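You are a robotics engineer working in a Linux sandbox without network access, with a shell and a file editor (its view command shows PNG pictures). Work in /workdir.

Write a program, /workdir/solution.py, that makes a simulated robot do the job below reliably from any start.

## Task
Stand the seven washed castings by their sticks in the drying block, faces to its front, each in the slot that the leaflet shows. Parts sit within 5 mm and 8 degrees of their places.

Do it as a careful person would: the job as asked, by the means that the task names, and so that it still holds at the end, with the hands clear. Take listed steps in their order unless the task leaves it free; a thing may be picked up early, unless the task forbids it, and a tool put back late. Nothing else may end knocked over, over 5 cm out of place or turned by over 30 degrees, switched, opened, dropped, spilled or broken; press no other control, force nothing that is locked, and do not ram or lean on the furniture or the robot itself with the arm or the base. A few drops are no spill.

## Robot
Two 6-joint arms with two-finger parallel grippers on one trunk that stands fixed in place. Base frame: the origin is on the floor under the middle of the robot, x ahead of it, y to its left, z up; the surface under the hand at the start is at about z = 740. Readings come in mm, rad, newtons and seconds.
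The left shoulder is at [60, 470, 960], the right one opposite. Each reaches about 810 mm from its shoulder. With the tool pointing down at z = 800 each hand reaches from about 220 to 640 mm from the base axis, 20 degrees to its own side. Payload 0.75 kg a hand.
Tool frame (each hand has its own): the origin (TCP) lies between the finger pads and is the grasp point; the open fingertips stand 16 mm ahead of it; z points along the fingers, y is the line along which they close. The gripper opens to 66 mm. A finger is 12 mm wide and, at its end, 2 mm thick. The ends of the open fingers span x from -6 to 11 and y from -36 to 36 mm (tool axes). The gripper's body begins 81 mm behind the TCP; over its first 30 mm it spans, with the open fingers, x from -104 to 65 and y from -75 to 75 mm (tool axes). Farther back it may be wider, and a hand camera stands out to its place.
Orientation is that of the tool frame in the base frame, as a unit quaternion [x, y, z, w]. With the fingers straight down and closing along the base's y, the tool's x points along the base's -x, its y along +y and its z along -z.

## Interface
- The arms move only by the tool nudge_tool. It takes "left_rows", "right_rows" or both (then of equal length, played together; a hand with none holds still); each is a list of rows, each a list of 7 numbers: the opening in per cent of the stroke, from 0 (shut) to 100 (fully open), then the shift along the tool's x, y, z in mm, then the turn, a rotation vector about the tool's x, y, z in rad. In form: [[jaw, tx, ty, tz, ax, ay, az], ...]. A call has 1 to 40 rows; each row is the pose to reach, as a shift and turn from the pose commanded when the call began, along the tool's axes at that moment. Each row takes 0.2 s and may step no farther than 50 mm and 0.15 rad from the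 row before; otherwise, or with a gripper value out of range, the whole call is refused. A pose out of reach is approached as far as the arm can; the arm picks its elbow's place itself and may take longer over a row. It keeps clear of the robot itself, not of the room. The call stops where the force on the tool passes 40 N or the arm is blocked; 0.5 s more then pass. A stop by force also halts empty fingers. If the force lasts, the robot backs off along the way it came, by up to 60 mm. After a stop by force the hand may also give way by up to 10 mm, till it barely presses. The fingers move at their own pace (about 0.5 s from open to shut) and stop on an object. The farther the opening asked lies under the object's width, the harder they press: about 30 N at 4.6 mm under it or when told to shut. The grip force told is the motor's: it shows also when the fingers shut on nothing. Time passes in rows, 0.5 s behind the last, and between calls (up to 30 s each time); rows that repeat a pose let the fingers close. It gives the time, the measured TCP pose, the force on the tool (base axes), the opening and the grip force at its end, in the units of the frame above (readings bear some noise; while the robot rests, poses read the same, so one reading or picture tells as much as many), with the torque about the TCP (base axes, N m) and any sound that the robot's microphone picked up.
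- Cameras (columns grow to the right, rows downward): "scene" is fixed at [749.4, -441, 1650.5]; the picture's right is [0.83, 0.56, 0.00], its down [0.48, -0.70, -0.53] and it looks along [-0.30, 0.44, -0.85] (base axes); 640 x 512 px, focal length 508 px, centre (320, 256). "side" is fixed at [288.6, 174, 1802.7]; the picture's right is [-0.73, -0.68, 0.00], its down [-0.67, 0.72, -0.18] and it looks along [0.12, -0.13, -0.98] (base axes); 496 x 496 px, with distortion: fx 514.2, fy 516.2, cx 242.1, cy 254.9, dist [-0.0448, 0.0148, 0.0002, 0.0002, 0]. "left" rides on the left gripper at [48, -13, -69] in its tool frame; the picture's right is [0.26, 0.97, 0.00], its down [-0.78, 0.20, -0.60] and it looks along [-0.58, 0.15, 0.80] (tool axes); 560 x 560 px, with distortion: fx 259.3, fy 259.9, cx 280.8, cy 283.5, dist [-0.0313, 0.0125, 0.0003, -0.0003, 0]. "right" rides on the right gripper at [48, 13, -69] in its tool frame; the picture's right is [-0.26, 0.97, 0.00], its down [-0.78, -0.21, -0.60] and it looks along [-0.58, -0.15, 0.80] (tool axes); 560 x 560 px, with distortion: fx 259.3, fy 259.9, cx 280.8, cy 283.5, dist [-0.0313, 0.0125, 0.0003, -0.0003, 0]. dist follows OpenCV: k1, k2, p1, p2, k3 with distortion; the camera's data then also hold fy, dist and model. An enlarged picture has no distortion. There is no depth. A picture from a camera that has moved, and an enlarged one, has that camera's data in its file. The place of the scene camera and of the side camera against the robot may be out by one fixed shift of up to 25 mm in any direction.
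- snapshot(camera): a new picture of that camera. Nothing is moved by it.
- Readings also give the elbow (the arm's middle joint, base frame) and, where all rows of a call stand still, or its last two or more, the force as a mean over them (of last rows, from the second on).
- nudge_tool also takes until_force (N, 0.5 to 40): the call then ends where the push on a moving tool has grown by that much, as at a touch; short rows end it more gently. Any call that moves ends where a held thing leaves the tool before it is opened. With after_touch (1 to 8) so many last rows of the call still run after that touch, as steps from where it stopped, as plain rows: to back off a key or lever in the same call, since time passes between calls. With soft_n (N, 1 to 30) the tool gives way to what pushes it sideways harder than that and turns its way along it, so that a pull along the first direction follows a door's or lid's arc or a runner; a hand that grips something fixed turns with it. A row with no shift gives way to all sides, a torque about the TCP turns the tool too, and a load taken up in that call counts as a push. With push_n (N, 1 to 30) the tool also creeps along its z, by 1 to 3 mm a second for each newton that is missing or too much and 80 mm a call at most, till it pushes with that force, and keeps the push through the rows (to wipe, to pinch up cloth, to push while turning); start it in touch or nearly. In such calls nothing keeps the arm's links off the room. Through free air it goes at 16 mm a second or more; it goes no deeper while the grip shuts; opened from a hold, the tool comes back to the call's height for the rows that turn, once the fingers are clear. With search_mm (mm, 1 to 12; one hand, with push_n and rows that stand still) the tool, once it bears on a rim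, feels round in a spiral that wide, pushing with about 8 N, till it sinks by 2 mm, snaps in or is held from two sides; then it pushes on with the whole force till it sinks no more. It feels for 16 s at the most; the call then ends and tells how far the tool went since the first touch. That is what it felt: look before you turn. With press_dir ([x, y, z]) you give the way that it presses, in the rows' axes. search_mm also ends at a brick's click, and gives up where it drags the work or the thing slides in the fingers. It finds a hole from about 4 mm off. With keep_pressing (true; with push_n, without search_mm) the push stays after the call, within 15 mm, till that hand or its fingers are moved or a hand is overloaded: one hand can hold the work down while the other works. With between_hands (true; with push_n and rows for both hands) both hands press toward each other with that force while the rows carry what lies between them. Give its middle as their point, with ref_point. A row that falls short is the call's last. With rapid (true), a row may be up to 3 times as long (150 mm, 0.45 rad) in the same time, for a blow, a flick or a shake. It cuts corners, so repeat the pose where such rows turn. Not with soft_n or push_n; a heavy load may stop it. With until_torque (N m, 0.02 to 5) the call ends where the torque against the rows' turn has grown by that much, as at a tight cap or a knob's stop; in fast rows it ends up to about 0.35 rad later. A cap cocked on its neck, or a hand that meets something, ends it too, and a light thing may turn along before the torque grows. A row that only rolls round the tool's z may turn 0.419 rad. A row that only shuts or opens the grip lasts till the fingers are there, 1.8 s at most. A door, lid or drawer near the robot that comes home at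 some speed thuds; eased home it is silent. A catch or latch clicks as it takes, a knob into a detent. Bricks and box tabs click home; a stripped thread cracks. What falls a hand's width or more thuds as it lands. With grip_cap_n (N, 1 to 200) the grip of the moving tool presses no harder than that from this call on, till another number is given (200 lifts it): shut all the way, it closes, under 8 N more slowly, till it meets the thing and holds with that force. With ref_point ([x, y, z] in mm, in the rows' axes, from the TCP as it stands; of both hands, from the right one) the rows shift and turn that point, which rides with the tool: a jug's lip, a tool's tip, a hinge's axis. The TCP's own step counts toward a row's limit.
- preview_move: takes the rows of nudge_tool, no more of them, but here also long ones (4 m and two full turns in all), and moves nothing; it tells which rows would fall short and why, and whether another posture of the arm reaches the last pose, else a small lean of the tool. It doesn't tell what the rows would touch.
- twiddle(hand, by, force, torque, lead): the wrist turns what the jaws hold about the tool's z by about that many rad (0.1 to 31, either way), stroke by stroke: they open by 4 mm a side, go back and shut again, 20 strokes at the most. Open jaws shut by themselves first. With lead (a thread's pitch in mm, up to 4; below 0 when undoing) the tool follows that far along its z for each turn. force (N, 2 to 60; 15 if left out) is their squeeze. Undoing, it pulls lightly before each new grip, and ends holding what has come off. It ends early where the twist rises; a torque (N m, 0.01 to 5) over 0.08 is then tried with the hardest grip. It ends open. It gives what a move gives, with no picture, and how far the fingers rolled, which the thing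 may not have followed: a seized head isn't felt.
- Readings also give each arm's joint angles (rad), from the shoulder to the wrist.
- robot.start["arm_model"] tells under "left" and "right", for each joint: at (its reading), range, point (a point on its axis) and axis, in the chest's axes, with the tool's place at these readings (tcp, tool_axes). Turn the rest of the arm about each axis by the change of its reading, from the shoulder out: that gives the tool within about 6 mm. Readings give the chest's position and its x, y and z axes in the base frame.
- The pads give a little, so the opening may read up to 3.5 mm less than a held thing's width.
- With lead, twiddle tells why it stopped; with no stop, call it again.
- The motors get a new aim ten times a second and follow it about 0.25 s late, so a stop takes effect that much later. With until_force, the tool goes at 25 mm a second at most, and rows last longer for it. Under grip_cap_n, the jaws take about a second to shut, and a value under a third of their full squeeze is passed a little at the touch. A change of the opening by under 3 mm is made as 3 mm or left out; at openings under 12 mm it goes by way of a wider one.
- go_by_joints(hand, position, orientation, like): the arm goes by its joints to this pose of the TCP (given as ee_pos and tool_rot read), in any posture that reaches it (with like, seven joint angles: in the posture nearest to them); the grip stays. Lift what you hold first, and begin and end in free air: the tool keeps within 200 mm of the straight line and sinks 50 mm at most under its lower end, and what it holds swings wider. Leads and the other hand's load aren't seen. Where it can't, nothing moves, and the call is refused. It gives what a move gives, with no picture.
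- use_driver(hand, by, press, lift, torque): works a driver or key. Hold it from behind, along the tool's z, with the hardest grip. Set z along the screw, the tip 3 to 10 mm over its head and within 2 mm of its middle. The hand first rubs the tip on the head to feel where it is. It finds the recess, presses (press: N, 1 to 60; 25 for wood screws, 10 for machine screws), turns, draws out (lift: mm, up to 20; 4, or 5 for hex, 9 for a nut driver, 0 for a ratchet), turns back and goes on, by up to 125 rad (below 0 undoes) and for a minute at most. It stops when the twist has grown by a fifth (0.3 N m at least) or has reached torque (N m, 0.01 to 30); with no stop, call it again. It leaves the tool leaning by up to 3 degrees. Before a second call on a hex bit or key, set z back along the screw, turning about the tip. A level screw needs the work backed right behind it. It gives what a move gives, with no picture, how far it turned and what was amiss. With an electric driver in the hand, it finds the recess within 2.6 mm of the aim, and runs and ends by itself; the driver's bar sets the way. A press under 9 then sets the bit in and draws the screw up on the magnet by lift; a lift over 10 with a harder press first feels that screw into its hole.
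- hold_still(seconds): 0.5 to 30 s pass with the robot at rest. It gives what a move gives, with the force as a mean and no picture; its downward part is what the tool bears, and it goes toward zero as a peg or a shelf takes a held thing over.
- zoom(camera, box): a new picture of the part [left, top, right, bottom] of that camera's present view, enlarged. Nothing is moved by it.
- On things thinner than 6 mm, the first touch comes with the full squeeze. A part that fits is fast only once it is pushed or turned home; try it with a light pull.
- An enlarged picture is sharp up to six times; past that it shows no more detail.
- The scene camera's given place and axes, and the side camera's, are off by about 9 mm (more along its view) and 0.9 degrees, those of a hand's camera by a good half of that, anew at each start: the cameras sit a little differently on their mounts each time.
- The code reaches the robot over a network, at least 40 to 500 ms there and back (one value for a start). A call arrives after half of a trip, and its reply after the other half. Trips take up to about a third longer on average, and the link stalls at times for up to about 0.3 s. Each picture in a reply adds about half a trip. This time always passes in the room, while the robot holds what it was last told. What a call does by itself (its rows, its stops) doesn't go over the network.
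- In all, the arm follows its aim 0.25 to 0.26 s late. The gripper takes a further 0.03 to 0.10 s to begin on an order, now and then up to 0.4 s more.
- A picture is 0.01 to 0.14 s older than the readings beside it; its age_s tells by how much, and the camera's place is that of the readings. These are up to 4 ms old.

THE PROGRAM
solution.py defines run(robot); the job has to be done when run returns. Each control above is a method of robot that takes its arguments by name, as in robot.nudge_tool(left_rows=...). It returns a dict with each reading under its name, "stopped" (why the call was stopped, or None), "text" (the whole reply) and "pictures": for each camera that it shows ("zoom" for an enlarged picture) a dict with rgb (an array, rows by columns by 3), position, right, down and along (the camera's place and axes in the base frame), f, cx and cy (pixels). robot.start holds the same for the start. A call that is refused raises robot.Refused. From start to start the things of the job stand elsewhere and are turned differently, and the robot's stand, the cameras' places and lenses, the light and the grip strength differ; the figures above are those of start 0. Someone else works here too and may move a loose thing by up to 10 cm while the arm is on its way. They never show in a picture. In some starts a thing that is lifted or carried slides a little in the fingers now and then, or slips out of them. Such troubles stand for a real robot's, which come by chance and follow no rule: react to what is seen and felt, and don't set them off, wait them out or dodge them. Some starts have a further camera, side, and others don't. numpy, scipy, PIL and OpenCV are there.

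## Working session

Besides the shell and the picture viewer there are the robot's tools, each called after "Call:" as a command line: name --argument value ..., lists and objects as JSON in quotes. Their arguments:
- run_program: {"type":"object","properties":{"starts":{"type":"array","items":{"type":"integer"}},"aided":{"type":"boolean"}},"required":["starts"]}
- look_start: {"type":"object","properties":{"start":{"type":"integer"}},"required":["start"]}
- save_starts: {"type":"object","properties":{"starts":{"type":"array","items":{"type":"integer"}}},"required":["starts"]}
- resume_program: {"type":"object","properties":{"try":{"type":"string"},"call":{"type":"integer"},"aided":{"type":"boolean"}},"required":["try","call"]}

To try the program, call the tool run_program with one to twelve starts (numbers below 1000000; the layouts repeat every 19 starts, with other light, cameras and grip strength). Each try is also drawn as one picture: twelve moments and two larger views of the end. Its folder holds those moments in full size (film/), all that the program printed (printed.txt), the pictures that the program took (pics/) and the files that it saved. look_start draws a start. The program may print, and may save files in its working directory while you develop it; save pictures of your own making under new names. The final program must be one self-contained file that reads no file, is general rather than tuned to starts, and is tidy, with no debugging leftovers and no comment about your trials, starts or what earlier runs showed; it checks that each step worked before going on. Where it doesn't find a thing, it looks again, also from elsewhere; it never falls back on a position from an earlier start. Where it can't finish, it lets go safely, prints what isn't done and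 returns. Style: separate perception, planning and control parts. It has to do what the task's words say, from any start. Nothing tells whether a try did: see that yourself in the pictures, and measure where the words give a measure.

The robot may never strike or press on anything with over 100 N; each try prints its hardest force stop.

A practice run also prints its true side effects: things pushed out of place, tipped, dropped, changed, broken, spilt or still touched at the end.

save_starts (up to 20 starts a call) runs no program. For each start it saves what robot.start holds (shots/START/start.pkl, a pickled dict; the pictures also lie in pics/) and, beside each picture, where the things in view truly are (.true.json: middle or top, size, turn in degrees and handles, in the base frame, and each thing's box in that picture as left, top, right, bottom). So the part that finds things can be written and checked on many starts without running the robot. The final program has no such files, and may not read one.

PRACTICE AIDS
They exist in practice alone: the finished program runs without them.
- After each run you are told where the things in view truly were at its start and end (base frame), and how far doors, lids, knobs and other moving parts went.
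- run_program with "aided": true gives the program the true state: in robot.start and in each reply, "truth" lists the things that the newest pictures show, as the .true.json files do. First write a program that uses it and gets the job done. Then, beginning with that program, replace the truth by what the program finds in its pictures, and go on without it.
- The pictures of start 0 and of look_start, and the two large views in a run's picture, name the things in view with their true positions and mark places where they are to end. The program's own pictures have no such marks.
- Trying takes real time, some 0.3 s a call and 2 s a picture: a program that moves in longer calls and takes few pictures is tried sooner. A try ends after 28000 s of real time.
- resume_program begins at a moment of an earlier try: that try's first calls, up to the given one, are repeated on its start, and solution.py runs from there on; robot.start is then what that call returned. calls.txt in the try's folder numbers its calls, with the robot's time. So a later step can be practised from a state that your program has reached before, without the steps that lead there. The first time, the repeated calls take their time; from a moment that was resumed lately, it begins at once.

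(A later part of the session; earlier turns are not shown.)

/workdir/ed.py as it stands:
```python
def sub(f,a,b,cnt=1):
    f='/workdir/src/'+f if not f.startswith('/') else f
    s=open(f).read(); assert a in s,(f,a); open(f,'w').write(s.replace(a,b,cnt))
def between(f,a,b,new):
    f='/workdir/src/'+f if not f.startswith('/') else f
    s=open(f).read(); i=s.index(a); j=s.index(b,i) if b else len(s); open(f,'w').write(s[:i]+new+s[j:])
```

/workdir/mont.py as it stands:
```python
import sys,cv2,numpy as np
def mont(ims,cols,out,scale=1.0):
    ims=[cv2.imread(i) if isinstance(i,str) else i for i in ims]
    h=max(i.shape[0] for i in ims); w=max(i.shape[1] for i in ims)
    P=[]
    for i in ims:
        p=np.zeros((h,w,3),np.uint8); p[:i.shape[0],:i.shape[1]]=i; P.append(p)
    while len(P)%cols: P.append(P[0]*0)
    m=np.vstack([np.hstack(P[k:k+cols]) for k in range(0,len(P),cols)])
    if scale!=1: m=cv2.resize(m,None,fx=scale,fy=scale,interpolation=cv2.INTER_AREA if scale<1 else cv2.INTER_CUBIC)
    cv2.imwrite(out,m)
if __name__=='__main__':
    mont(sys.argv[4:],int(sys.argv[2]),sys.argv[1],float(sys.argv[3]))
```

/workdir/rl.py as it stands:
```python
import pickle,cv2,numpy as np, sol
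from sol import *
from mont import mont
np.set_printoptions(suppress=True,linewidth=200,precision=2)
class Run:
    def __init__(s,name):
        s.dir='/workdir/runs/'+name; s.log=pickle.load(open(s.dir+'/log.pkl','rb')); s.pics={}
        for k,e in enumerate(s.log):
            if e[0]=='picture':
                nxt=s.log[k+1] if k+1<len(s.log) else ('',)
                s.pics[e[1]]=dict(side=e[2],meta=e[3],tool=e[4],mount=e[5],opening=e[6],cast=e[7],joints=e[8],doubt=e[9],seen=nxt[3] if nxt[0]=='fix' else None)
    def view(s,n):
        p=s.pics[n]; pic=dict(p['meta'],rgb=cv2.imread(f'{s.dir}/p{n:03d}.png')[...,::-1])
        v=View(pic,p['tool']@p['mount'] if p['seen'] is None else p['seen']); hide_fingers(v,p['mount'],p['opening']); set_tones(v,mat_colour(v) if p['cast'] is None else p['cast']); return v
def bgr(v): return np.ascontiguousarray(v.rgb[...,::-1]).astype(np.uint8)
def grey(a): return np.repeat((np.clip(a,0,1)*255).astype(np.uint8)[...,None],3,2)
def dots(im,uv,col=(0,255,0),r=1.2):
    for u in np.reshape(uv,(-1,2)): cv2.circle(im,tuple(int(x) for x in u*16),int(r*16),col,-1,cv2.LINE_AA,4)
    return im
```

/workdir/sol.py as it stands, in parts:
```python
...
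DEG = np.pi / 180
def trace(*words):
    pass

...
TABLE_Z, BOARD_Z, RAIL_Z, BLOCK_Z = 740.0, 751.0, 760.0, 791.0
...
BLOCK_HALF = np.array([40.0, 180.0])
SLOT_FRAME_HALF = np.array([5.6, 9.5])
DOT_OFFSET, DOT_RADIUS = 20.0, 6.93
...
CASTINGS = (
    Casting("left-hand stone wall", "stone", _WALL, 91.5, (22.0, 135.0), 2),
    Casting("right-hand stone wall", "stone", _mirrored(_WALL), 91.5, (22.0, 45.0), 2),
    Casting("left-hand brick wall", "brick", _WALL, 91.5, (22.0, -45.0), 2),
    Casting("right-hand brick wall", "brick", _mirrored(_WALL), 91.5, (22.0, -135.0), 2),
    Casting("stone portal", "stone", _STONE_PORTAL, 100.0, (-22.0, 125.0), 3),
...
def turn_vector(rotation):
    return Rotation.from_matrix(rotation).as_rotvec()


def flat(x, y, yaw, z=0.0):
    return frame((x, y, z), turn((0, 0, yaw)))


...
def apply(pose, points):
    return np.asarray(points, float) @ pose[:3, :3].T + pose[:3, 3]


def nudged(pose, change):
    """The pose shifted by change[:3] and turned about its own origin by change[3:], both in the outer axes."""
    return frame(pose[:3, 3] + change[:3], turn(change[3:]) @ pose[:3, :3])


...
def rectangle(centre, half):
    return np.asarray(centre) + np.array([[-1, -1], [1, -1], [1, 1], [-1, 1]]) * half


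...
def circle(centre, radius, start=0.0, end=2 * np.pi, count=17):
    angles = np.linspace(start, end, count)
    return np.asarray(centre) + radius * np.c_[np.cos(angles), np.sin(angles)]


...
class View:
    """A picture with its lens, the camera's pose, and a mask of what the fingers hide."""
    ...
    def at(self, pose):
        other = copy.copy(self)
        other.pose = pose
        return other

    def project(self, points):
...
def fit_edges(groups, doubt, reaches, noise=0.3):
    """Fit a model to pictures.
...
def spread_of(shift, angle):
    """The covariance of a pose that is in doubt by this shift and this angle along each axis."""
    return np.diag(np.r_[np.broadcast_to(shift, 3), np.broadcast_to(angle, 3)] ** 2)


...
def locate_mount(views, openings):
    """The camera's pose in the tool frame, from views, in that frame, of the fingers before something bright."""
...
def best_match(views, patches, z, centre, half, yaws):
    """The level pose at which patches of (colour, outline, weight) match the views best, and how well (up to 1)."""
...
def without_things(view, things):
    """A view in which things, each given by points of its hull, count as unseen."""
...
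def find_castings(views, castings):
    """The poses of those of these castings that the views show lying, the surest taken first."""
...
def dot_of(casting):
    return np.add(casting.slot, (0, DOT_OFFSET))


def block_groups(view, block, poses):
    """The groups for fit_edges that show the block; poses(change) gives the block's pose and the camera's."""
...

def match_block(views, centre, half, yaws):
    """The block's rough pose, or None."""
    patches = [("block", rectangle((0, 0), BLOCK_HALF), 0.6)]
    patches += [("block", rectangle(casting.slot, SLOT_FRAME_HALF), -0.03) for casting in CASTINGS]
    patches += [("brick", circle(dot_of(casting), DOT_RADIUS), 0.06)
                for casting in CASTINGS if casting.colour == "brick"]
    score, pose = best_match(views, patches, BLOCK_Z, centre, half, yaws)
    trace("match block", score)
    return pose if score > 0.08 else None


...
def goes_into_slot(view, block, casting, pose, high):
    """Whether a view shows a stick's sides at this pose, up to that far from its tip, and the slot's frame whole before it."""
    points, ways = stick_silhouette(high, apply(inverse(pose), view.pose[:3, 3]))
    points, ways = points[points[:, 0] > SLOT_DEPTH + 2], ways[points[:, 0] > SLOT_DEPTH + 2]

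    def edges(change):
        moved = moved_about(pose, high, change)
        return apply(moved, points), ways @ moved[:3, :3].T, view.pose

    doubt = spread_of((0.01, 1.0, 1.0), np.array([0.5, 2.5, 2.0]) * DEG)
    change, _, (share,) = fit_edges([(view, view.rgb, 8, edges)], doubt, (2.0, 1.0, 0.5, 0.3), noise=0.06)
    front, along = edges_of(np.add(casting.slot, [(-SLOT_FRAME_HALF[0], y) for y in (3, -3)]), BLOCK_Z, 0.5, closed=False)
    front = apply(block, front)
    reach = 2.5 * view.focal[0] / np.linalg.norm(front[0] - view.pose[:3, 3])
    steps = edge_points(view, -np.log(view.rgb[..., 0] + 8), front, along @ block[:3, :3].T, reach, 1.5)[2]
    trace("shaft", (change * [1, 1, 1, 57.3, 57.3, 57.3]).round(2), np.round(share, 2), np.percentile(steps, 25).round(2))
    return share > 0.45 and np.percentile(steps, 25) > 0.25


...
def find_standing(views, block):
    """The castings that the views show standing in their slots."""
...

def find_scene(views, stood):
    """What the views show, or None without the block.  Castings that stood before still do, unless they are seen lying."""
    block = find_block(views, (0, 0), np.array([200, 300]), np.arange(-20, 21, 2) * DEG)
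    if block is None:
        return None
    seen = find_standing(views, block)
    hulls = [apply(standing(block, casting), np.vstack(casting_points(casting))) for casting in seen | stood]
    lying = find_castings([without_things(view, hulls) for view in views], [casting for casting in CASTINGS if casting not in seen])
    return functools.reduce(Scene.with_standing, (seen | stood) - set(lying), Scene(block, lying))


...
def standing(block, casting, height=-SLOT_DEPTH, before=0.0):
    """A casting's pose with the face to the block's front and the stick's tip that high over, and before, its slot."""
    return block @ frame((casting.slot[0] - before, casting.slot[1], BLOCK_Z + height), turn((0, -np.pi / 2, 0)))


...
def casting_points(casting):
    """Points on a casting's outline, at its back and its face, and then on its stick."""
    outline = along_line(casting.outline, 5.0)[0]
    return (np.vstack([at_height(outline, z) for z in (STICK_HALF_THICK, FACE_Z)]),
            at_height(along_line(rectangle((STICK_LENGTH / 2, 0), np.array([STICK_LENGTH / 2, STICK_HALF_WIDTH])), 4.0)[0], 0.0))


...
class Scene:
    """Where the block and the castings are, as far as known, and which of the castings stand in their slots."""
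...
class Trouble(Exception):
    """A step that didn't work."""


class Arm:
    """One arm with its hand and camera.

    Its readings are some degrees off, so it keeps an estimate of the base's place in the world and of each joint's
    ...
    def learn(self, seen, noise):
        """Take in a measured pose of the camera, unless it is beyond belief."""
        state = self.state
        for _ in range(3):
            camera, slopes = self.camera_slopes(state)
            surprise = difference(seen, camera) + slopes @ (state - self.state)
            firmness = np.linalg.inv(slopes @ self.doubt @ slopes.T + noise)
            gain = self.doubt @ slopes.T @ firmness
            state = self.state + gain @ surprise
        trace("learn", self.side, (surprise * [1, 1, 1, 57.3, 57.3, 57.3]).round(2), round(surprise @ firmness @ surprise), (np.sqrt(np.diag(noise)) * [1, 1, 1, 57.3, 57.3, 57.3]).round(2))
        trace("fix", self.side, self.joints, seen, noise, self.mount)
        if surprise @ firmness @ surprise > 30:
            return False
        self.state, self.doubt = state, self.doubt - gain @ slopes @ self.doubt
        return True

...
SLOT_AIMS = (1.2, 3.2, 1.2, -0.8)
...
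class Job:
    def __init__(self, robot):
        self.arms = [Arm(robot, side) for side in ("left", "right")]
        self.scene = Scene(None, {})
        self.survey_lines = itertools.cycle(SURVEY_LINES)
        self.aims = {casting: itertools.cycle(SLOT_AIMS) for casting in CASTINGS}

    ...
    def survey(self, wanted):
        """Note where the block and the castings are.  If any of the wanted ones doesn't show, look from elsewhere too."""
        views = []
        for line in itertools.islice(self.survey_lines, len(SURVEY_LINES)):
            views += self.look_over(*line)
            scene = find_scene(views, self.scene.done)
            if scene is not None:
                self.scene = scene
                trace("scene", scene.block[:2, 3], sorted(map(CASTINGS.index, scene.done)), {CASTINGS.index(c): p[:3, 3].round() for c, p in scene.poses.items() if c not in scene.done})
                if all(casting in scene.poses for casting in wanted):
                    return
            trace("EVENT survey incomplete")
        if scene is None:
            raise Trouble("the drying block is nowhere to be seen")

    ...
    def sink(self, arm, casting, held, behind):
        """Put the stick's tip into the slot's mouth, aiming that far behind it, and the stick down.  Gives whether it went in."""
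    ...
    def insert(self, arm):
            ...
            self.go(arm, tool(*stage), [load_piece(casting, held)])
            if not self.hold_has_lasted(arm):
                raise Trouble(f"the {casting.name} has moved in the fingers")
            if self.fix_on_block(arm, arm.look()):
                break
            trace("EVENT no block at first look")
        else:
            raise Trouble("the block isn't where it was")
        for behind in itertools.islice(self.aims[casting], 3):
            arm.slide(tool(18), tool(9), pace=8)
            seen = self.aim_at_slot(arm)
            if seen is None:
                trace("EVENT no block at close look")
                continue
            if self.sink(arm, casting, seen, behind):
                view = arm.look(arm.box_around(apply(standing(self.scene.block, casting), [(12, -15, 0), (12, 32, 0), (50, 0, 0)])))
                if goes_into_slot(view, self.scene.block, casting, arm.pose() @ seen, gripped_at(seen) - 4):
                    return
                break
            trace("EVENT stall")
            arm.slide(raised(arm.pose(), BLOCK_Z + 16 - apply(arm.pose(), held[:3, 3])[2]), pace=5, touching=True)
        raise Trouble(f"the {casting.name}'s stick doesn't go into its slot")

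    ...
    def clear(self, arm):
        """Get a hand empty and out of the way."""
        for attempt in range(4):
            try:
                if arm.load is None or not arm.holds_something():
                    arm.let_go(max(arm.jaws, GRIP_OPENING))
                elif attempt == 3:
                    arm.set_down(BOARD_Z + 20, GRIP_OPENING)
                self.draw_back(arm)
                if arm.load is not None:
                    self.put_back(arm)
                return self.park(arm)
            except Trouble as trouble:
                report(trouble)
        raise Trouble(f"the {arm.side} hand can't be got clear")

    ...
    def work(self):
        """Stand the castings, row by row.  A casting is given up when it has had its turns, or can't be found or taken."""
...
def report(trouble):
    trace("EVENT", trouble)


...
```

View /workdir/v/a.png

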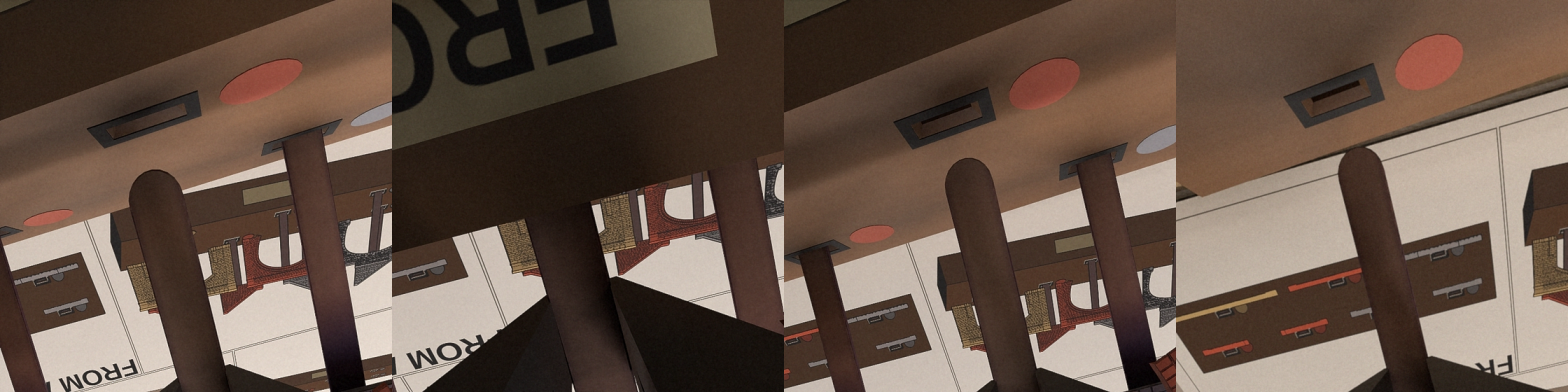

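```bash
cd /workdir; cat > /tmp/e.py <<'E'
from ed import *
between('36_find.py','def match_block(',None,'''def fit_block(views, pose):
    """Refine the block's pose from views whose own poses are known.  None if it isn't there."""
    groups = [group for view in views for group in block_groups(view, pose, lambda c, view=view: (nudged(pose, c), view.pose))]
    if not groups:
        return None
    change, _, shares = fit_edges(groups, spread_of((5, 5, 0.05), np.array([1e-3, 1e-3, 2]) * DEG), (5.0, 2.5, 1.5), noise=0.5)
    trace("block shares", np.round(shares, 2))
    return nudged(pose, change) if np.median(shares) > 0.5 else None


def find_block(views):
    """The block's pose, wherever on the board it stands, or None."""
    patches = [("block", rectangle((0, 0), BLOCK_HALF), 0.6)]
    patches += [("block", rectangle(casting.slot, SLOT_FRAME_HALF), -0.03) for casting in CASTINGS]
    patches += [("brick", circle(dot_of(casting), DOT_RADIUS), 0.06) for casting in CASTINGS if casting.colour == "brick"]
    score, pose = best_match(views, patches, BLOCK_Z, (0, 0), np.array([200, 300]), np.arange(-20, 21, 2) * DEG)
    trace("match block", score)
    return fit_block(views, pose) if score > 0.08 else None
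''')
between('38_held.py','def find_scene(',None,'''def find_scene(views, before):
    """What the views show, or None without the block.  Castings that stood before still do, unless they are seen lying."""
    def past(block, castings):
        hulls = [apply(standing(block, casting), np.vstack(casting_points(casting))) for casting in castings]
        return [without_things(view, hulls) for view in views]

    block = None if before.block is None else fit_block(past(before.block, before.done), before.block)
    block = find_block(views) if block is None else block
    if block is None:
        return None
    seen = find_standing(views, block)
    lying = find_castings(past(block, seen | before.done), [casting for casting in CASTINGS if casting not in seen])
    return functools.reduce(Scene.with_standing, (seen | before.done) - set(lying), Scene(block, lying))
''')
sub('70_job.py','find_scene(views, self.scene.done)','find_scene(views, self.scene)')
sub('38_held.py','''    return share > 0.45 and np.percentile(steps, 25) > 0.25''','''    return share > 0.45 and (np.percentile(steps, 25) > 0.25 or view.pose[2, 3] < BLOCK_Z + 6)''')
sub('38_held.py','''    """Whether a view shows a stick's sides at this pose, up to that far from its tip, and the slot's frame whole before it."""''','''    """Whether a view shows a stick's sides at this pose, up to that far from its tip.

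    If it looks down on the block, the slot's frame has to show whole before the stick.
    """''')
sub('70_job.py','''        self.aims = {casting: itertools.cycle(SLOT_AIMS) for casting in CASTINGS}''','''        self.stalls = dict.fromkeys(CASTINGS, 0)''')
sub('70_job.py','''        for behind in itertools.islice(self.aims[casting], 3):''','''        for _ in range(3):''')
sub('70_job.py','''self.sink(arm, casting, seen, behind):''','''self.sink(arm, casting, seen, SLOT_AIMS[self.stalls[casting] % len(SLOT_AIMS)]):''')
sub('70_job.py','''            trace("EVENT stall")
''','''            trace("EVENT stall")
            self.stalls[casting] += 1
''')
sub('70_job.py','except Trouble as trouble','except MISHAPS as trouble',9)
sub('60_arm.py','''    """A step that didn't work."""
''','''    """A step that didn't work."""


# A step can also fail in its sums, on a picture that shows too little.
MISHAPS = (Trouble, ValueError, ArithmeticError)
''')
sub('70_job.py','''    trace("EVENT", trouble)''','''    trace("EVENT", trouble if isinstance(trouble, Trouble) else "CRASH " + repr(trouble))''')
E
PYTHONPATH=.:$PYTHONPATH python /tmp/e.py; python build.py dev.py; python lint.py; cat > /tmp/q.py <<'E'
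from rl import *
import sol
sol.trace=lambda *w: print(*w) if w[0] in('block shares','match block') else (print('   st',w[2],end='') if w[0]=='standing' else None)
for name,last in (('023_start110',147),('023_start110',159),('023_start113',194),('023_start115',193),('023_start115',205)):
    r=Run(name); views=[]
    for n in range(last-11,last+1):
        if r.pics[n]['meta']['f']<300: views.append(r.view(n))
    b=flat(68,0,0); sc=functools.reduce(Scene.with_standing,CASTINGS,Scene(b,{}))
    s=find_scene(views,sc); print(name,len(views),s and (s.block[:2,3],len(s.done)))
E
PYTHONPATH=.:$PYTHONPATH python /tmp/q.py | cut -c1-200
```

```text
unused: ['_time']
block shares [0.83 0.96 0.97 0.   0.91 1.   0.97 0.58 0.97]
   st 0.97   st 0.0   st 0.0   st 0.0   st 0.0   st 0.92   st 0.87   st 0.89   st 0.77023_start110 6 (array([68.67,  0.06]), 7)
block shares [0.9  1.   0.9  0.9  0.74 0.92 0.84 1.  ]
   st 0.94   st 0.94   st 1.0   st 0.94   st 0.85   st 0.97   st 0.75023_start110 6 (array([68.67, -0.07]), 7)
block shares [1.   1.   0.42 0.9  1.   0.96 0.09 0.95]
   st 0.97   st 0.0   st 0.0   st 0.97   st 0.95   st 0.9   st 0.92   st 0.61   st 0.68023_start113 6 (array([68.52,  0.14]), 7)
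block shares [1.   1.   0.92 0.9  0.95 0.93 0.08 0.99]
   st 0.98   st 0.0   st 0.0   st 0.98   st 1.0   st 0.89   st 0.8   st 0.75023_start115 6 (array([68.15, -0.09]), 7)
block shares [1.   0.88 0.76 0.98 1.   0.92 0.96]
   st 0.98   st 0.9   st 0.95   st 0.92   st 0.96   st 0.99   st 0.74023_start115 6 (array([68.15,  0.  ]), 7)
```

Call:
run_program --starts '[103,120,121,122,123,124,125,126,127,128,129,130]'

```text
start 103: the program ran to its end; ended at 782 s after 447 calls; force stops 0; side effects: none; picture: runs/025_start103/film.png
truly, at the start (base frame, mm): drying block middle [443.0, -5.0, 771.0], turned -90.0 degrees; washed stone portal middle [379.0, 390.0, 764.0], turned -90.0 degrees; washed brick portal middle [376.0, 260.0, 764.0], turned -90.0 degrees; washed bridge face middle [376.0, -282.0, 764.0], turned -90.0 degrees; washed left-hand stone wall middle [327.0, -87.0, 764.0], turned -90.0 degrees; washed right-hand stone wall middle [383.0, -413.0, 764.0], turned -90.0 degrees; washed left-hand brick wall middle [327.0, 123.0, 764.0], turned -90.0 degrees; washed right-hand brick wall middle [327.0, 12.0, 764.0], turned -90.0 degrees; long work board middle [375.0, -5.0, 750.0], turned -90.0 degrees; drying leaflet middle [653.0, -104.0, 873.0], turned -81.0 degrees
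truly, at the end (base frame, mm): drying block middle [443.0, -5.0, 771.0], turned -90.0 degrees; washed stone portal middle [417.0, 119.0, 827.0], turned -90.0 degrees; washed brick portal middle [417.0, 5.0, 824.0], turned -90.0 degrees; washed bridge face middle [416.0, -122.0, 824.0], turned -90.0 degrees; washed left-hand stone wall middle [461.0, 131.0, 831.0], turned -90.0 degrees; washed right-hand stone wall middle [460.0, 38.0, 831.0], turned -90.0 degrees; washed left-hand brick wall middle [460.0, -48.0, 831.0], turned -90.0 degrees; washed right-hand brick wall middle [460.0, -142.0, 831.0], turned -90.0 degrees; yellow plug middle [341.0, 608.0, 746.0], turned -91.0 degrees; red plug middle [293.0, 625.0, 746.0], turned -91.0 degrees; blue plug middle [341.0, 642.0, 746.0], turned -91.0 degrees; white plug middle [293.0, 659.0, 746.0], turned -91.0 degrees; black plug middle [341.0, 676.0, 746.0], turned -91.0 degrees; green plug middle [293.0, 693.0, 746.0], turned -91.0 degrees; red lead middle [571.0, 624.0, 742.0]; white lead middle [571.0, 658.0, 742.0]
40 moved in hand 0 3 0
54 the right arm was stopped: stopped in row 9 (right hand): the he
67 the right-hand stone wall isn't where it was
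115 the left arm was stopped: stopped in row 6 (left hand): the held
All seven castings stand in their slots.

start 120: the program ran to its end; ended at 1482 s after 811 calls; force stops 0; side effects: none; picture: runs/025_start120/film.png
truly, at the start (base frame, mm): drying block middle [493.0, 45.0, 771.0], turned -90.0 degrees; washed stone portal middle [429.0, 440.0, 764.0], turned -90.0 degrees; washed brick portal middle [426.0, 310.0, 764.0], turned -90.0 degrees; washed bridge face middle [426.0, -232.0, 764.0], turned -90.0 degrees; washed left-hand stone wall middle [377.0, -37.0, 764.0], turned -90.0 degrees; washed right-hand stone wall middle [433.0, -363.0, 764.0], turned -90.0 degrees; washed left-hand brick wall middle [377.0, 173.0, 764.0], turned -90.0 degrees; washed right-hand brick wall middle [377.0, 62.0, 764.0], turned -90.0 degrees; long work board middle [425.0, 45.0, 750.0], turned -90.0 degrees
truly, at the end (base frame, mm): drying block middle [493.0, 45.0, 771.0], turned -90.0 degrees; washed stone portal middle [466.0, 170.0, 827.0], turned -90.0 degrees; washed brick portal middle [467.0, 57.0, 824.0], turned -90.0 degrees; washed bridge face middle [467.0, -73.0, 824.0], turned -90.0 degrees; washed left-hand stone wall middle [510.0, 181.0, 831.0], turned -90.0 degrees; washed right-hand stone wall middle [510.0, 89.0, 831.0], turned -90.0 degrees; washed left-hand brick wall middle [510.0, 1.0, 831.0], turned -90.0 degrees; washed right-hand brick wall middle [510.0, -91.0, 831.0], turned -90.0 degrees; long work board middle [425.0, 45.0, 750.0], turned -90.0 degrees
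32 moved in hand 0 2 0
55 stall
56 the right-hand brick wall has moved in the fingers
57 moved in hand 0 -4 0
78 stall
79 the right-hand brick wall has moved in the fingers
81 moved in hand 1 -4 0
100 moved in hand 0 2 0
100 the right-hand brick wall has moved in the fingers
118 the right arm was stopped: stopped in row 6 (right hand): the he
137 stall
138 the right-hand brick wall has moved in the fingers
139 moved in hand 0 -4 0
158 moved in hand 0 7 0
158 the right-hand brick wall has moved in the fingers
203 moved in hand 6 -2 0
203 the brick portal has moved in the fingers
204 moved in hand 0 2 0
All seven castings stand in their slots.

start 121: the program ran to its end; ended at 68 s after 42 calls; force stops 0; side effects: none; picture: runs/025_start121/film.png
truly, at the start (base frame, mm): drying block middle [493.0, 45.0, 771.0], turned -90.0 degrees; washed stone portal middle [429.0, 440.0, 764.0], turned -90.0 degrees; washed brick portal middle [426.0, 310.0, 764.0], turned -90.0 degrees; washed bridge face middle [426.0, -232.0, 764.0], turned -90.0 degrees; washed left-hand stone wall middle [377.0, -37.0, 764.0], turned -90.0 degrees; washed right-hand stone wall middle [433.0, -363.0, 764.0], turned -90.0 degrees; washed left-hand brick wall middle [377.0, 173.0, 764.0], turned -90.0 degrees; washed right-hand brick wall middle [377.0, 62.0, 764.0], turned -90.0 degrees; long work board middle [425.0, 45.0, 750.0], turned -90.0 degrees
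truly, at the end (base frame, mm): drying block middle [493.0, 45.0, 771.0], turned -90.0 degrees; washed stone portal middle [429.0, 440.0, 764.0], turned -90.0 degrees; washed brick portal middle [426.0, 310.0, 764.0], turned -90.0 degrees; washed bridge face middle [426.0, -232.0, 764.0], turned -90.0 degrees; washed left-hand stone wall middle [377.0, -37.0, 764.0], turned -90.0 degrees; washed right-hand stone wall middle [433.0, -363.0, 764.0], turned -90.0 degrees; washed left-hand brick wall middle [377.0, 173.0, 764.0], turned -90.0 degrees; washed right-hand brick wall middle [377.0, 62.0, 764.0], turned -90.0 degrees; yellow plug middle [391.0, 658.0, 746.0], turned -91.0 degrees; red plug middle [343.0, 675.0, 746.0], turned -91.0 degrees; blue plug middle [391.0, 692.0, 746.0], turned -91.0 degrees; white plug middle [343.0, 709.0, 746.0], turned -91.0 degrees; black plug middle [391.0, 726.0, 746.0], turned -91.0 degrees; green plug middle [343.0, 743.0, 746.0], turned -91.0 degrees; long work board middle [425.0, 45.0, 750.0], turned -90.0 degrees
2 no mount
4 no mount
9 no mount
11 no mount
13 no mount
15 no mount
15 the right camera doesn't show the fingers
Not done: the left-hand stone wall, the right-hand stone wall, the left-hand brick wall, the right-hand brick wall, the stone portal, the brick portal, the bridge face.

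start 122: the program ran to its end; ended at 829 s after 411 calls; force stops 0; side effects: none; picture: runs/025_start122/film.png
truly, at the start (base frame, mm): drying block middle [443.0, -5.0, 771.0], turned -90.0 degrees; washed stone portal middle [379.0, 390.0, 764.0], turned -90.0 degrees; washed brick portal middle [376.0, 260.0, 764.0], turned -90.0 degrees; washed bridge face middle [376.0, -282.0, 764.0], turned -90.0 degrees; washed left-hand stone wall middle [327.0, -87.0, 764.0], turned -90.0 degrees; washed right-hand stone wall middle [383.0, -413.0, 764.0], turned -90.0 degrees; washed left-hand brick wall middle [327.0, 123.0, 764.0], turned -90.0 degrees; washed right-hand brick wall middle [327.0, 12.0, 764.0], turned -90.0 degrees; long work board middle [375.0, -5.0, 750.0], turned -90.0 degrees; drying leaflet middle [653.0, -104.0, 873.0], turned -81.0 degrees
truly, at the end (base frame, mm): drying block middle [445.0, -3.0, 771.0], turned -90.0 degrees; washed stone portal middle [418.0, 122.0, 827.0], turned -90.0 degrees; washed brick portal middle [418.0, 9.0, 824.0], turned -90.0 degrees; washed bridge face middle [418.0, -121.0, 824.0], turned -90.0 degrees; washed left-hand stone wall middle [462.0, 133.0, 831.0], turned -90.0 degrees; washed right-hand stone wall middle [462.0, 41.0, 831.0], turned -90.0 degrees; washed left-hand brick wall middle [461.0, -47.0, 831.0], turned -90.0 degrees; washed right-hand brick wall middle [461.0, -139.0, 831.0], turned -90.0 degrees; yellow plug middle [341.0, 608.0, 746.0], turned -91.0 degrees; red plug middle [293.0, 625.0, 746.0], turned -91.0 degrees; red lead middle [571.0, 624.0, 742.0]; white lead middle [571.0, 658.0, 742.0]; yellow lead middle [619.0, 607.0, 742.0]; blue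 lead middle [619.0, 641.0, 742.0]; green lead middle [571.0, 692.0, 742.0]
22 moved in hand 0 2 0
24 moved in hand 2 -1 -4
30 moved in hand 0 4 0
30 the left-hand brick wall has moved in the fingers
All seven castings stand in their slots.

start 123: the program ran to its end; ended at 1051 s after 593 calls; force stops 0; side effects: none; picture: runs/025_start123/film.png
truly, at the start (base frame, mm): drying block middle [441.0, -2.0, 771.0], turned -86.0 degrees; washed stone portal middle [352.0, 389.0, 764.0], turned -86.0 degrees; washed brick portal middle [357.0, 259.0, 764.0], turned -86.0 degrees; washed bridge face middle [391.0, -282.0, 764.0], turned -86.0 degrees; washed left-hand stone wall middle [330.0, -91.0, 764.0], turned -86.0 degrees; washed right-hand stone wall middle [406.0, -413.0, 764.0], turned -86.0 degrees; washed left-hand brick wall middle [317.0, 119.0, 764.0], turned -86.0 degrees; washed right-hand brick wall middle [324.0, 8.0, 764.0], turned -86.0 degrees; long work board middle [373.0, -6.0, 750.0], turned -86.0 degrees; drying leaflet middle [691.0, 0.0, 873.0], turned -94.0 degrees
truly, at the end (base frame, mm): drying block middle [441.0, -2.0, 771.0], turned -86.0 degrees; washed stone portal middle [406.0, 122.0, 827.0], turned -86.0 degrees; washed brick portal middle [414.0, 9.0, 824.0], turned -86.0 degrees; washed bridge face middle [422.0, -121.0, 824.0], turned -86.0 degrees; washed left-hand stone wall middle [449.0, 135.0, 831.0], turned -86.0 degrees; washed right-hand stone wall middle [455.0, 44.0, 831.0], turned -87.0 degrees; washed left-hand brick wall middle [461.0, -45.0, 831.0], turned -86.0 degrees; washed right-hand brick wall middle [466.0, -137.0, 831.0], turned -87.0 degrees; yellow plug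 middle [341.0, 608.0, 746.0], turned -91.0 degrees; red lead middle [571.0, 624.0, 742.0]; white lead middle [571.0, 658.0, 742.0]; yellow lead middle [619.0, 607.0, 742.0]; blue lead middle [619.0, 641.0, 742.0]; green lead middle [571.0, 692.0, 742.0]
34 stall
35 stall
36 the right-hand brick wall has moved in the fingers
37 moved in hand 0 -7 0
70 moved in hand 0 5 0
86 moved in hand 0 4 0
86 the right-hand stone wall has moved in the fingers
87 moved in hand 0 8 0
88 moved in hand 0 4 0
108 the right-hand stone wall has moved in the fingers
110 moved in hand 7 -3 2
138 moved in hand 0 6 0
138 the brick portal has moved in the fingers
All seven castings stand in their slots.

start 124: the program ran to its end; ended at 976 s after 547 calls; force stops 0; side effects: none; picture: runs/025_start124/film.png
truly, at the start (base frame, mm): drying block middle [443.0, 45.0, 771.0], turned -90.0 degrees; washed stone portal middle [379.0, 440.0, 764.0], turned -90.0 degrees; washed brick portal middle [376.0, 310.0, 764.0], turned -90.0 degrees; washed bridge face middle [376.0, -232.0, 764.0], turned -90.0 degrees; washed left-hand stone wall middle [327.0, -37.0, 764.0], turned -90.0 degrees; washed right-hand stone wall middle [383.0, -363.0, 764.0], turned -90.0 degrees; washed left-hand brick wall middle [327.0, 173.0, 764.0], turned -90.0 degrees; washed right-hand brick wall middle [327.0, 62.0, 764.0], turned -90.0 degrees; long work board middle [375.0, 45.0, 750.0], turned -90.0 degrees
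truly, at the end (base frame, mm): drying block middle [443.0, 45.0, 771.0], turned -90.0 degrees; washed stone portal middle [416.0, 170.0, 827.0], turned -90.0 degrees; washed brick portal middle [417.0, 57.0, 824.0], turned -90.0 degrees; washed bridge face middle [417.0, -73.0, 824.0], turned -90.0 degrees; washed left-hand stone wall middle [460.0, 181.0, 831.0], turned -90.0 degrees; washed right-hand stone wall middle [460.0, 89.0, 831.0], turned -90.0 degrees; washed left-hand brick wall middle [460.0, 1.0, 831.0], turned -90.0 degrees; washed right-hand brick wall middle [460.0, -91.0, 831.0], turned -90.0 degrees; blue plug middle [341.0, 692.0, 746.0], turned -91.0 degrees; red lead middle [571.0, 674.0, 742.0]; long work board middle [375.0, 45.0, 750.0], turned -90.0 degrees; yellow lead middle [619.0, 657.0, 742.0]; white lead middle [571.0, 708.0, 742.0]
32 moved in hand -2 19 2
52 the right arm was stopped: stopped in row 8 (right hand): the he
76 the right arm was stopped: stopped in row 8 (right hand): the he
91 the right arm was stopped: stopped in row 7 (right hand): the he
120 the fingers don't get down to the brick portal's stick
All seven castings stand in their slots.

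start 125: the program ran to its end; ended at 766 s after 369 calls; force stops 0; side effects: none; picture: runs/025_start125/film.png
truly, at the start (base frame, mm): drying block middle [443.0, -5.0, 771.0], turned -90.0 degrees; washed stone portal middle [378.0, 390.0, 764.0], turned -90.0 degrees; washed brick portal middle [376.0, 260.0, 764.0], turned -90.0 degrees; washed bridge face middle [376.0, -282.0, 764.0], turned -90.0 degrees; washed left-hand stone wall middle [327.0, -87.0, 764.0], turned -90.0 degrees; washed right-hand stone wall middle [383.0, -413.0, 764.0], turned -90.0 degrees; washed left-hand brick wall middle [327.0, 123.0, 764.0], turned -90.0 degrees; washed right-hand brick wall middle [327.0, 12.0, 764.0], turned -90.0 degrees; long work board middle [375.0, -5.0, 750.0], turned -90.0 degrees; drying leaflet middle [687.0, 25.0, 873.0], turned -81.0 degrees
truly, at the end (base frame, mm): drying block middle [444.0, -5.0, 771.0], turned -90.0 degrees; washed stone portal middle [417.0, 119.0, 827.0], turned -90.0 degrees; washed brick portal middle [417.0, 7.0, 824.0], turned -90.0 degrees; washed bridge face middle [417.0, -122.0, 824.0], turned -90.0 degrees; washed left-hand stone wall middle [460.0, 132.0, 831.0], turned -90.0 degrees; washed right-hand stone wall middle [460.0, 39.0, 831.0], turned -90.0 degrees; washed left-hand brick wall middle [460.0, -49.0, 831.0], turned -90.0 degrees; washed right-hand brick wall middle [460.0, -141.0, 831.0], turned -90.0 degrees; yellow plug middle [340.0, 608.0, 746.0], turned -91.0 degrees; red plug middle [292.0, 625.0, 746.0], turned -91.0 degrees; blue plug middle [340.0, 642.0, 746.0], turned -91.0 degrees; red lead middle [571.0, 624.0, 742.0]; white lead middle [571.0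, 658.0, 742.0]; yellow lead middle [619.0, 607.0, 742.0]; blue lead middle [619.0, 641.0, 742.0]; green lead middle [571.0, 692.0, 742.0]
69 the brick portal doesn't seem to stand in its slot
All seven castings stand in their slots.

start 126: the program ran to its end; ended at 891 s after 505 calls; force stops 0; side effects: none; picture: runs/025_start126/film.png
truly, at the start (base frame, mm): drying block middle [493.0, -5.0, 771.0], turned -90.0 degrees; washed stone portal middle [428.0, 390.0, 764.0], turned -90.0 degrees; washed brick portal middle [426.0, 260.0, 764.0], turned -90.0 degrees; washed bridge face middle [426.0, -282.0, 764.0], turned -90.0 degrees; washed left-hand stone wall middle [377.0, -87.0, 764.0], turned -90.0 degrees; washed right-hand stone wall middle [433.0, -413.0, 764.0], turned -90.0 degrees; washed left-hand brick wall middle [377.0, 123.0, 764.0], turned -90.0 degrees; washed right-hand brick wall middle [377.0, 12.0, 764.0], turned -90.0 degrees; long work board middle [425.0, -5.0, 750.0], turned -90.0 degrees
truly, at the end (base frame, mm): drying block middle [494.0, -5.0, 771.0], turned -90.0 degrees; washed stone portal middle [466.0, 120.0, 827.0], turned -90.0 degrees; washed brick portal middle [467.0, 7.0, 824.0], turned -90.0 degrees; washed bridge face middle [467.0, -123.0, 824.0], turned -90.0 degrees; washed left-hand stone wall middle [510.0, 131.0, 831.0], turned -90.0 degrees; washed right-hand stone wall middle [510.0, 40.0, 831.0], turned -90.0 degrees; washed left-hand brick wall middle [510.0, -49.0, 831.0], turned -90.0 degrees; washed right-hand brick wall middle [510.0, -141.0, 831.0], turned -90.0 degrees; red lead middle [621.0, 624.0, 742.0]; white lead middle [621.0, 658.0, 742.0]; yellow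 lead middle [669.0, 607.0, 742.0]
46 moved in hand 0 -2 0
97 stall
98 the stone portal has moved in the fingers
99 moved in hand 0 -6 0
120 stall
121 the stone portal has moved in the fingers
122 moved in hand 0 -4 0
All seven castings stand in their slots.

start 127: the program ran to its end; ended at 739 s after 408 calls; force stops 0; side effects: none; picture: runs/025_start127/film.png
truly, at the start (base frame, mm): drying block middle [440.0, -52.0, 771.0], turned -89.0 degrees; washed stone portal middle [368.0, 342.0, 764.0], turned -89.0 degrees; washed brick portal middle [367.0, 212.0, 764.0], turned -89.0 degrees; washed bridge face middle [378.0, -330.0, 764.0], turned -89.0 degrees; washed left-hand stone wall middle [325.0, -136.0, 764.0], turned -89.0 degrees; washed right-hand stone wall middle [388.0, -461.0, 764.0], turned -89.0 degrees; washed left-hand brick wall middle [321.0, 74.0, 764.0], turned -89.0 degrees; washed right-hand brick wall middle [323.0, -37.0, 764.0], turned -89.0 degrees; long work board middle [372.0, -53.0, 750.0], turned -89.0 degrees; drying leaflet middle [685.0, -179.0, 873.0], turned -107.0 degrees
truly, at the end (base frame, mm): drying block middle [441.0, -52.0, 771.0], turned -89.0 degrees; washed stone portal middle [411.0, 72.0, 827.0], turned -89.0 degrees; washed brick portal middle [414.0, -41.0, 824.0], turned -89.0 degrees; washed bridge face middle [417.0, -170.0, 824.0], turned -89.0 degrees; washed left-hand stone wall middle [455.0, 86.0, 831.0], turned -89.0 degrees; washed right-hand stone wall middle [457.0, -7.0, 831.0], turned -89.0 degrees; washed left-hand brick wall middle [459.0, -96.0, 831.0], turned -89.0 degrees; washed right-hand brick wall middle [460.0, -188.0, 831.0], turned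 -89.0 degrees; red lead middle [571.0, 574.0, 742.0]; white lead middle [571.0, 608.0, 742.0]; yellow lead middle [619.0, 557.0, 742.0]; green lead middle [571.0, 642.0, 742.0]; long work board middle [373.0, -53.0, 750.0], turned -89.0 degrees; blue lead middle [619.0, 591.0, 742.0]; black lead middle [619.0, 625.0, 742.0]; drying leaflet middle [685.0, -179.0, 873.0], turned -107.0 degrees
33 moved in hand 5 3 -6
33 the right-hand stone wall has moved in the fingers
35 moved in hand 0 7 -6
76 moved in hand 0 5 0
All seven castings stand in their slots.

start 128: the program ran to its end; ended at 1692 s after 962 calls; force stops 0; side effects: none; picture: runs/025_start128/film.png
truly, at the start (base frame, mm): drying block middle [443.0, 45.0, 771.0], turned -90.0 degrees; washed stone portal middle [379.0, 440.0, 764.0], turned -90.0 degrees; washed brick portal middle [376.0, 310.0, 764.0], turned -90.0 degrees; washed bridge face middle [376.0, -232.0, 764.0], turned -90.0 degrees; washed left-hand stone wall middle [327.0, -37.0, 764.0], turned -90.0 degrees; washed right-hand stone wall middle [383.0, -363.0, 764.0], turned -90.0 degrees; washed left-hand brick wall middle [327.0, 173.0, 764.0], turned -90.0 degrees; washed right-hand brick wall middle [327.0, 62.0, 764.0], turned -90.0 degrees; long work board middle [375.0, 45.0, 750.0], turned -90.0 degrees; yellow plug middle [341.0, 658.0, 746.0], turned -91.0 degrees; red plug middle [293.0, 675.0, 746.0], turned -91.0 degrees
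truly, at the end (base frame, mm): drying block middle [443.0, 45.0, 771.0], turned -90.0 degrees; washed stone portal middle [415.0, 170.0, 827.0], turned -90.0 degrees; washed brick portal middle [416.0, 57.0, 824.0], turned -90.0 degrees; washed bridge face middle [417.0, -73.0, 824.0], turned -90.0 degrees; washed left-hand stone wall middle [459.0, 181.0, 831.0], turned -90.0 degrees; washed right-hand stone wall middle [459.0, 88.0, 831.0], turned -90.0 degrees; washed left-hand brick wall middle [460.0, 1.0, 831.0], turned -90.0 degrees; washed right-hand brick wall middle [460.0, -91.0, 831.0], turned -90.0 degrees; yellow plug middle [341.0, 658.0, 746.0], turned -91.0 degrees; red plug middle [293.0, 675.0, 746.0], turned -91.0 degrees; blue plug middle [341.0, 692.0, 746.0], turned -91.0 degrees; white plug middle [293.0, 709.0, 746.0], turned -91.0 degrees; black plug middle [341.0, 726.0, 746.0], turned -91.0 degrees; long work board middle [375.0, 45.0, 750.0], turned -90.0 degrees; green plug middle [293.0, 743.0, 746.0], turned -91.0 degrees; red lead middle [571.0, 674.0, 742.0]
31 moved in hand 0 -2 0
40 stall
41 the left-hand stone wall has moved in the fingers
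42 moved in hand 0 -5 0
63 stall
64 the left-hand stone wall has moved in the fingers
65 moved in hand 0 -4 0
86 stall
87 the left-hand stone wall has moved in the fingers
88 moved in hand 0 -5 0
131 moved in hand 0 -5 0
146 moved in hand 0 4 0
146 the brick portal has moved in the fingers
182 the stone portal's stick isn't between the fingers
197 the left arm was stopped: stopped in row 7 (left hand): the held
216 stall
217 the stone portal has moved in the fingers
218 moved in hand 0 -5 0
239 the stone portal has moved in the fingers
241 moved in hand 3 -1 -2
242 moved in hand 0 4 -2
262 stall
263 the stone portal has moved in the fingers
264 moved in hand 0 -3 0
283 moved in hand 0 3 0
283 the stone portal has moved in the fingers
All seven castings stand in their slots.

start 129: the program ran to its end; ended at 1095 s after 579 calls; force stops 0; side effects: none; picture: runs/025_start129/film.png
truly, at the start (base frame, mm): drying block middle [543.0, -2.0, 771.0], turned -89.0 degrees; washed stone portal middle [469.0, 391.0, 764.0], turned -89.0 degrees; washed brick portal middle [469.0, 261.0, 764.0], turned -89.0 degrees; washed bridge face middle [483.0, -281.0, 764.0], turned -89.0 degrees; washed left-hand stone wall middle [429.0, -87.0, 764.0], turned -89.0 degrees; washed right-hand stone wall middle [493.0, -412.0, 764.0], turned -89.0 degrees; washed left-hand brick wall middle [424.0, 123.0, 764.0], turned -89.0 degrees; washed right-hand brick wall middle [427.0, 12.0, 764.0], turned -89.0 degrees; long work board middle [475.0, -4.0, 750.0], turned -89.0 degrees
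truly, at the end (base frame, mm): drying block middle [546.0, -2.0, 771.0], turned -89.0 degrees; washed stone portal middle [516.0, 121.0, 827.0], turned -89.0 degrees; washed brick portal middle [519.0, 9.0, 824.0], turned -89.0 degrees; washed bridge face middle [521.0, -120.0, 824.0], turned -89.0 degrees; washed left-hand stone wall middle [560.0, 135.0, 831.0], turned -89.0 degrees; washed right-hand stone wall middle [561.0, 42.0, 831.0], turned -89.0 degrees; washed left-hand brick wall middle [563.0, -46.0, 831.0], turned -89.0 degrees; washed right-hand brick wall middle [565.0, -138.0, 831.0], turned -89.0 degrees
37 stall
38 the right-hand brick wall has moved in the fingers
39 moved in hand 0 -4 0
60 stall
89 moved in hand 0 -2 0
89 the left-hand stone wall has moved in the fingers
All seven castings stand in their slots.

start 130: the program ran to its end; ended at 602 s after 327 calls; force stops 0; side effects: none; picture: runs/025_start130/film.png
truly, at the start (base frame, mm): drying block middle [443.0, -5.0, 771.0], turned -90.0 degrees; washed stone portal middle [379.0, 390.0, 764.0], turned -90.0 degrees; washed brick portal middle [376.0, 260.0, 764.0], turned -90.0 degrees; washed bridge face middle [376.0, -282.0, 764.0], turned -90.0 degrees; washed left-hand stone wall middle [327.0, -87.0, 764.0], turned -90.0 degrees; washed right-hand stone wall middle [383.0, -413.0, 764.0], turned -90.0 degrees; washed left-hand brick wall middle [327.0, 123.0, 764.0], turned -90.0 degrees; washed right-hand brick wall middle [327.0, 12.0, 764.0], turned -90.0 degrees; long work board middle [375.0, -5.0, 750.0], turned -90.0 degrees; drying leaflet middle [721.0, 67.0, 873.0], turned -77.0 degrees
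truly, at the end (base frame, mm): drying block middle [444.0, -5.0, 771.0], turned -90.0 degrees; washed stone portal middle [416.0, 119.0, 827.0], turned -90.0 degrees; washed brick portal middle [417.0, 6.0, 824.0], turned -90.0 degrees; washed bridge face middle [417.0, -123.0, 824.0], turned -90.0 degrees; washed left-hand stone wall middle [460.0, 131.0, 831.0], turned -90.0 degrees; washed right-hand stone wall middle [460.0, 39.0, 831.0], turned -90.0 degrees; washed left-hand brick wall middle [460.0, -49.0, 831.0], turned -90.0 degrees; washed right-hand brick wall middle [460.0, -141.0, 831.0], turned -90.0 degrees; long work board middle [375.0, -5.0, 750.0], turned -90.0 degrees
All seven castings stand in their slots.
```

```bash
cd /workdir; python mont.py v/a.png 6 0.5 runs/025_start121/p00{1,2,3,4,5,6,8,9}.png runs/025_start121/p01{0,1,2,3}.png; grep -h "^mount" runs/025*/log.txt runs/023*/log.txt | tr '\n' ' '
```

```text
mount [ 50.39 -16.23 -78.92] mount [ 51.31  16.06 -79.19] mount [ 52.21 -11.33 -73.49] mount [ 38.44   9.03 -62.3 ] mount [ 46.86  -9.01 -68.26] mount [ 41.47 -17.09 -70.51] mount [ 55.15  18.63 -82.27] mount [ 48.72  -9.96 -75.02] mount [ 39.54  16.67 -61.81] mount [ 36.33  -9.81 -65.  ] mount [ 46.1    7.22 -73.4 ] mount [ 41.4   -9.55 -64.3 ] mount [ 40.41  14.52 -71.76] mount [ 47.46  -8.79 -74.88] mount [ 47.68   9.68 -71.07] mount [ 43.03 -11.52 -68.59] mount [ 54.02  14.18 -80.43] mount [ 40.67 -16.12 -69.11] mount [ 49.24  13.26 -73.66] mount [ 48.54 -16.56 -64.15] mount [ 50.88  18.86 -81.42] mount [ 52.94 -13.28 -77.14] mount [ 49.35  14.33 -74.94] mount [ 50.39 -16.23 -78.92] mount [ 51.33  16.06 -79.27] mount [ 55.48 -16.15 -67.79] mount [ 46.75  11.91 -63.05] mount [ 56.4  -15.07 -81.19] mount [ 46.72  14.74 -75.77] mount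 [ 47.81 -19.32 -80.47] mount [ 46.42  11.62 -69.81] mount [ 44.15 -14.39 -65.17] mount [ 47.89  16.58 -74.18] mount [ 42.01 -17.86 -75.26] mount [ 51.04   9.76 -72.64] mount [ 53.08 -13.14 -76.97] mount [ 48.39  15.01 -68.68] mount [ 46.13 -14.51 -65.7 ] mount [ 55.76  12.79 -80.99] mount [ 52.84  -6.18 -72.02] mount [ 51.08  15.16 -77.18] mount [ 52.52 -12.4  -68.59] mount [ 47.79  17.   -70.85] mount [ 44.91 -15.37 -65.47] mount [ 47.88   7.59 -73.45] mount [ 47.   -13.25 -65.33] mount [ 45.69  13.93 -75.55] 
```

View /workdir/v/a.png

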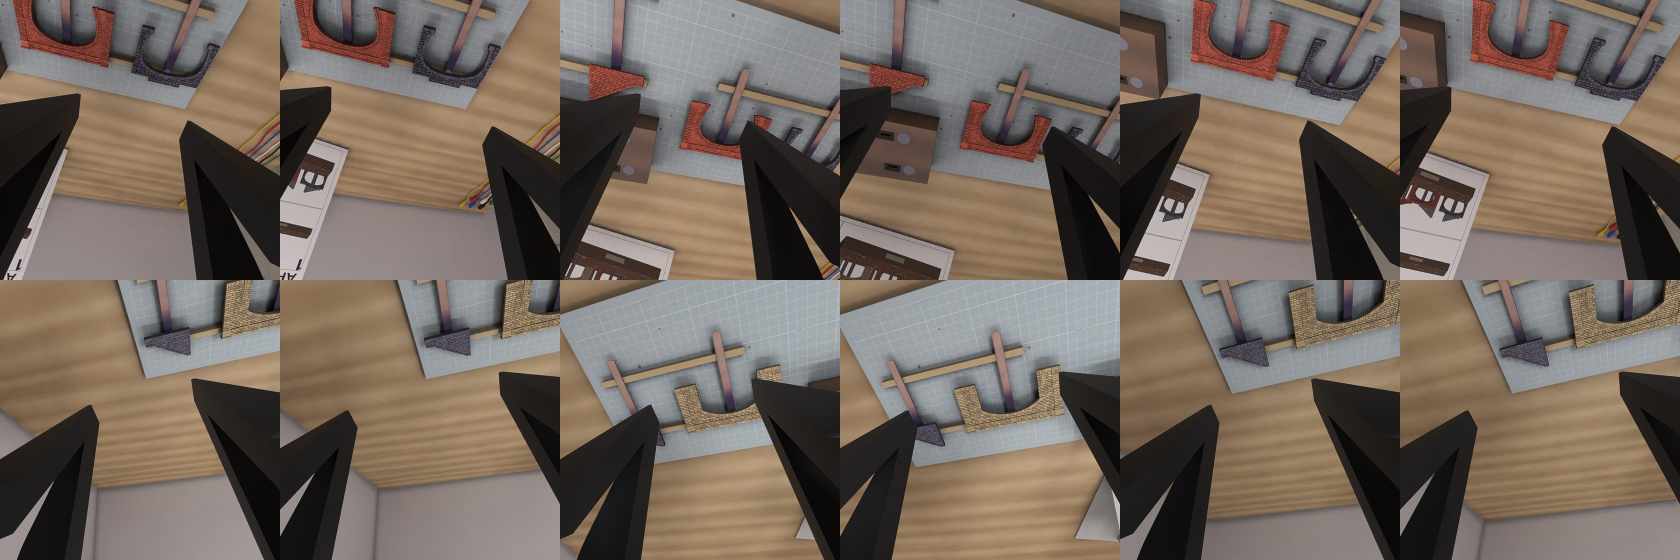

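```bash
cd /workdir; cat > t19.py <<'E'
import sys,glob,os
from rl import *
import sol
from multiprocessing import Pool
def pair(r,n):
    vs=[];os_=[]
    for m in (n,n+1):
        p=r.pics[m]; pic=dict(p['meta'],rgb=cv2.imread(f'{r.dir}/p{m:03d}.png')[...,::-1]); vs.append(View(pic,p['mount'])); os_.append(p['opening'])
    return vs,os_
def one(a):
    r=Run(a[0]); vs,o=pair(r,a[1]); got=[]; fe=sol.fit_edges
    def spy(*x,**k):
        out=fe(*x,**k); got.append(out); got.append(x[0]); return out
    sol.fit_edges=spy; m=sol.locate_mount(vs,o); sol.fit_edges=fe
    ch,sp,sh=got[0]; ims=[bgr(v) for v in vs]
    for i,g in enumerate(got[1]):
        pts,_,pose=g[3](ch); dots(ims[i//2],g[0].at(pose).project(pts),r=1.5)
    return a,o,vs[0].pose[:3,3],pose[:3,3],turn_vector(pose[:3,:3]@vs[0].pose[:3,:3].T)/DEG,np.array(sh),ims
if __name__=='__main__':
    R=[one(('025_start121',n)) for n in (1,3,5,8,10,12)]
    for r in R: print(*r[:6])
    cv2.imwrite('v/a.png',np.vstack([np.hstack([i[100:] for i in R[k][6]+R[k+1][6][1:]]) for k in (0,3)]))
E
python t19.py
```

```text
('025_start121', 1) [44.2, 65.9] [ 47.22 -12.35 -69.22] [ 46.9   -8.8  -68.28] [ 0.13 -0.16 -0.15] [0.85 0.4  1.   1.  ]
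('025_start121', 3) [44.2, 65.9] [ 47.22 -12.35 -69.22] [ 46.96  -9.01 -68.6 ] [ 0.12 -0.21 -0.24] [0.6  0.45 0.9  0.85]
('025_start121', 5) [44.2, 65.9] [ 47.22 -12.35 -69.22] [ 46.86  -9.01 -68.26] [ 0.09 -0.17 -0.27] [0.8  0.55 1.   0.95]
('025_start121', 8) [44.2, 65.9] [ 46.75  12.55 -68.83] [ 49.48  11.67 -72.51] [-0.28  0.17  0.52] [0.4 1.  1.  1. ]
('025_start121', 10) [44.2, 65.9] [ 46.75  12.55 -68.83] [ 49.39  11.89 -72.75] [-0.25  0.24  0.65] [0.4  0.95 1.   0.9 ]
('025_start121', 12) [44.2, 65.9] [ 46.75  12.55 -68.83] [ 49.4   11.81 -72.56] [-0.23  0.22  0.57] [0.4 1.  1.  1. ]
```

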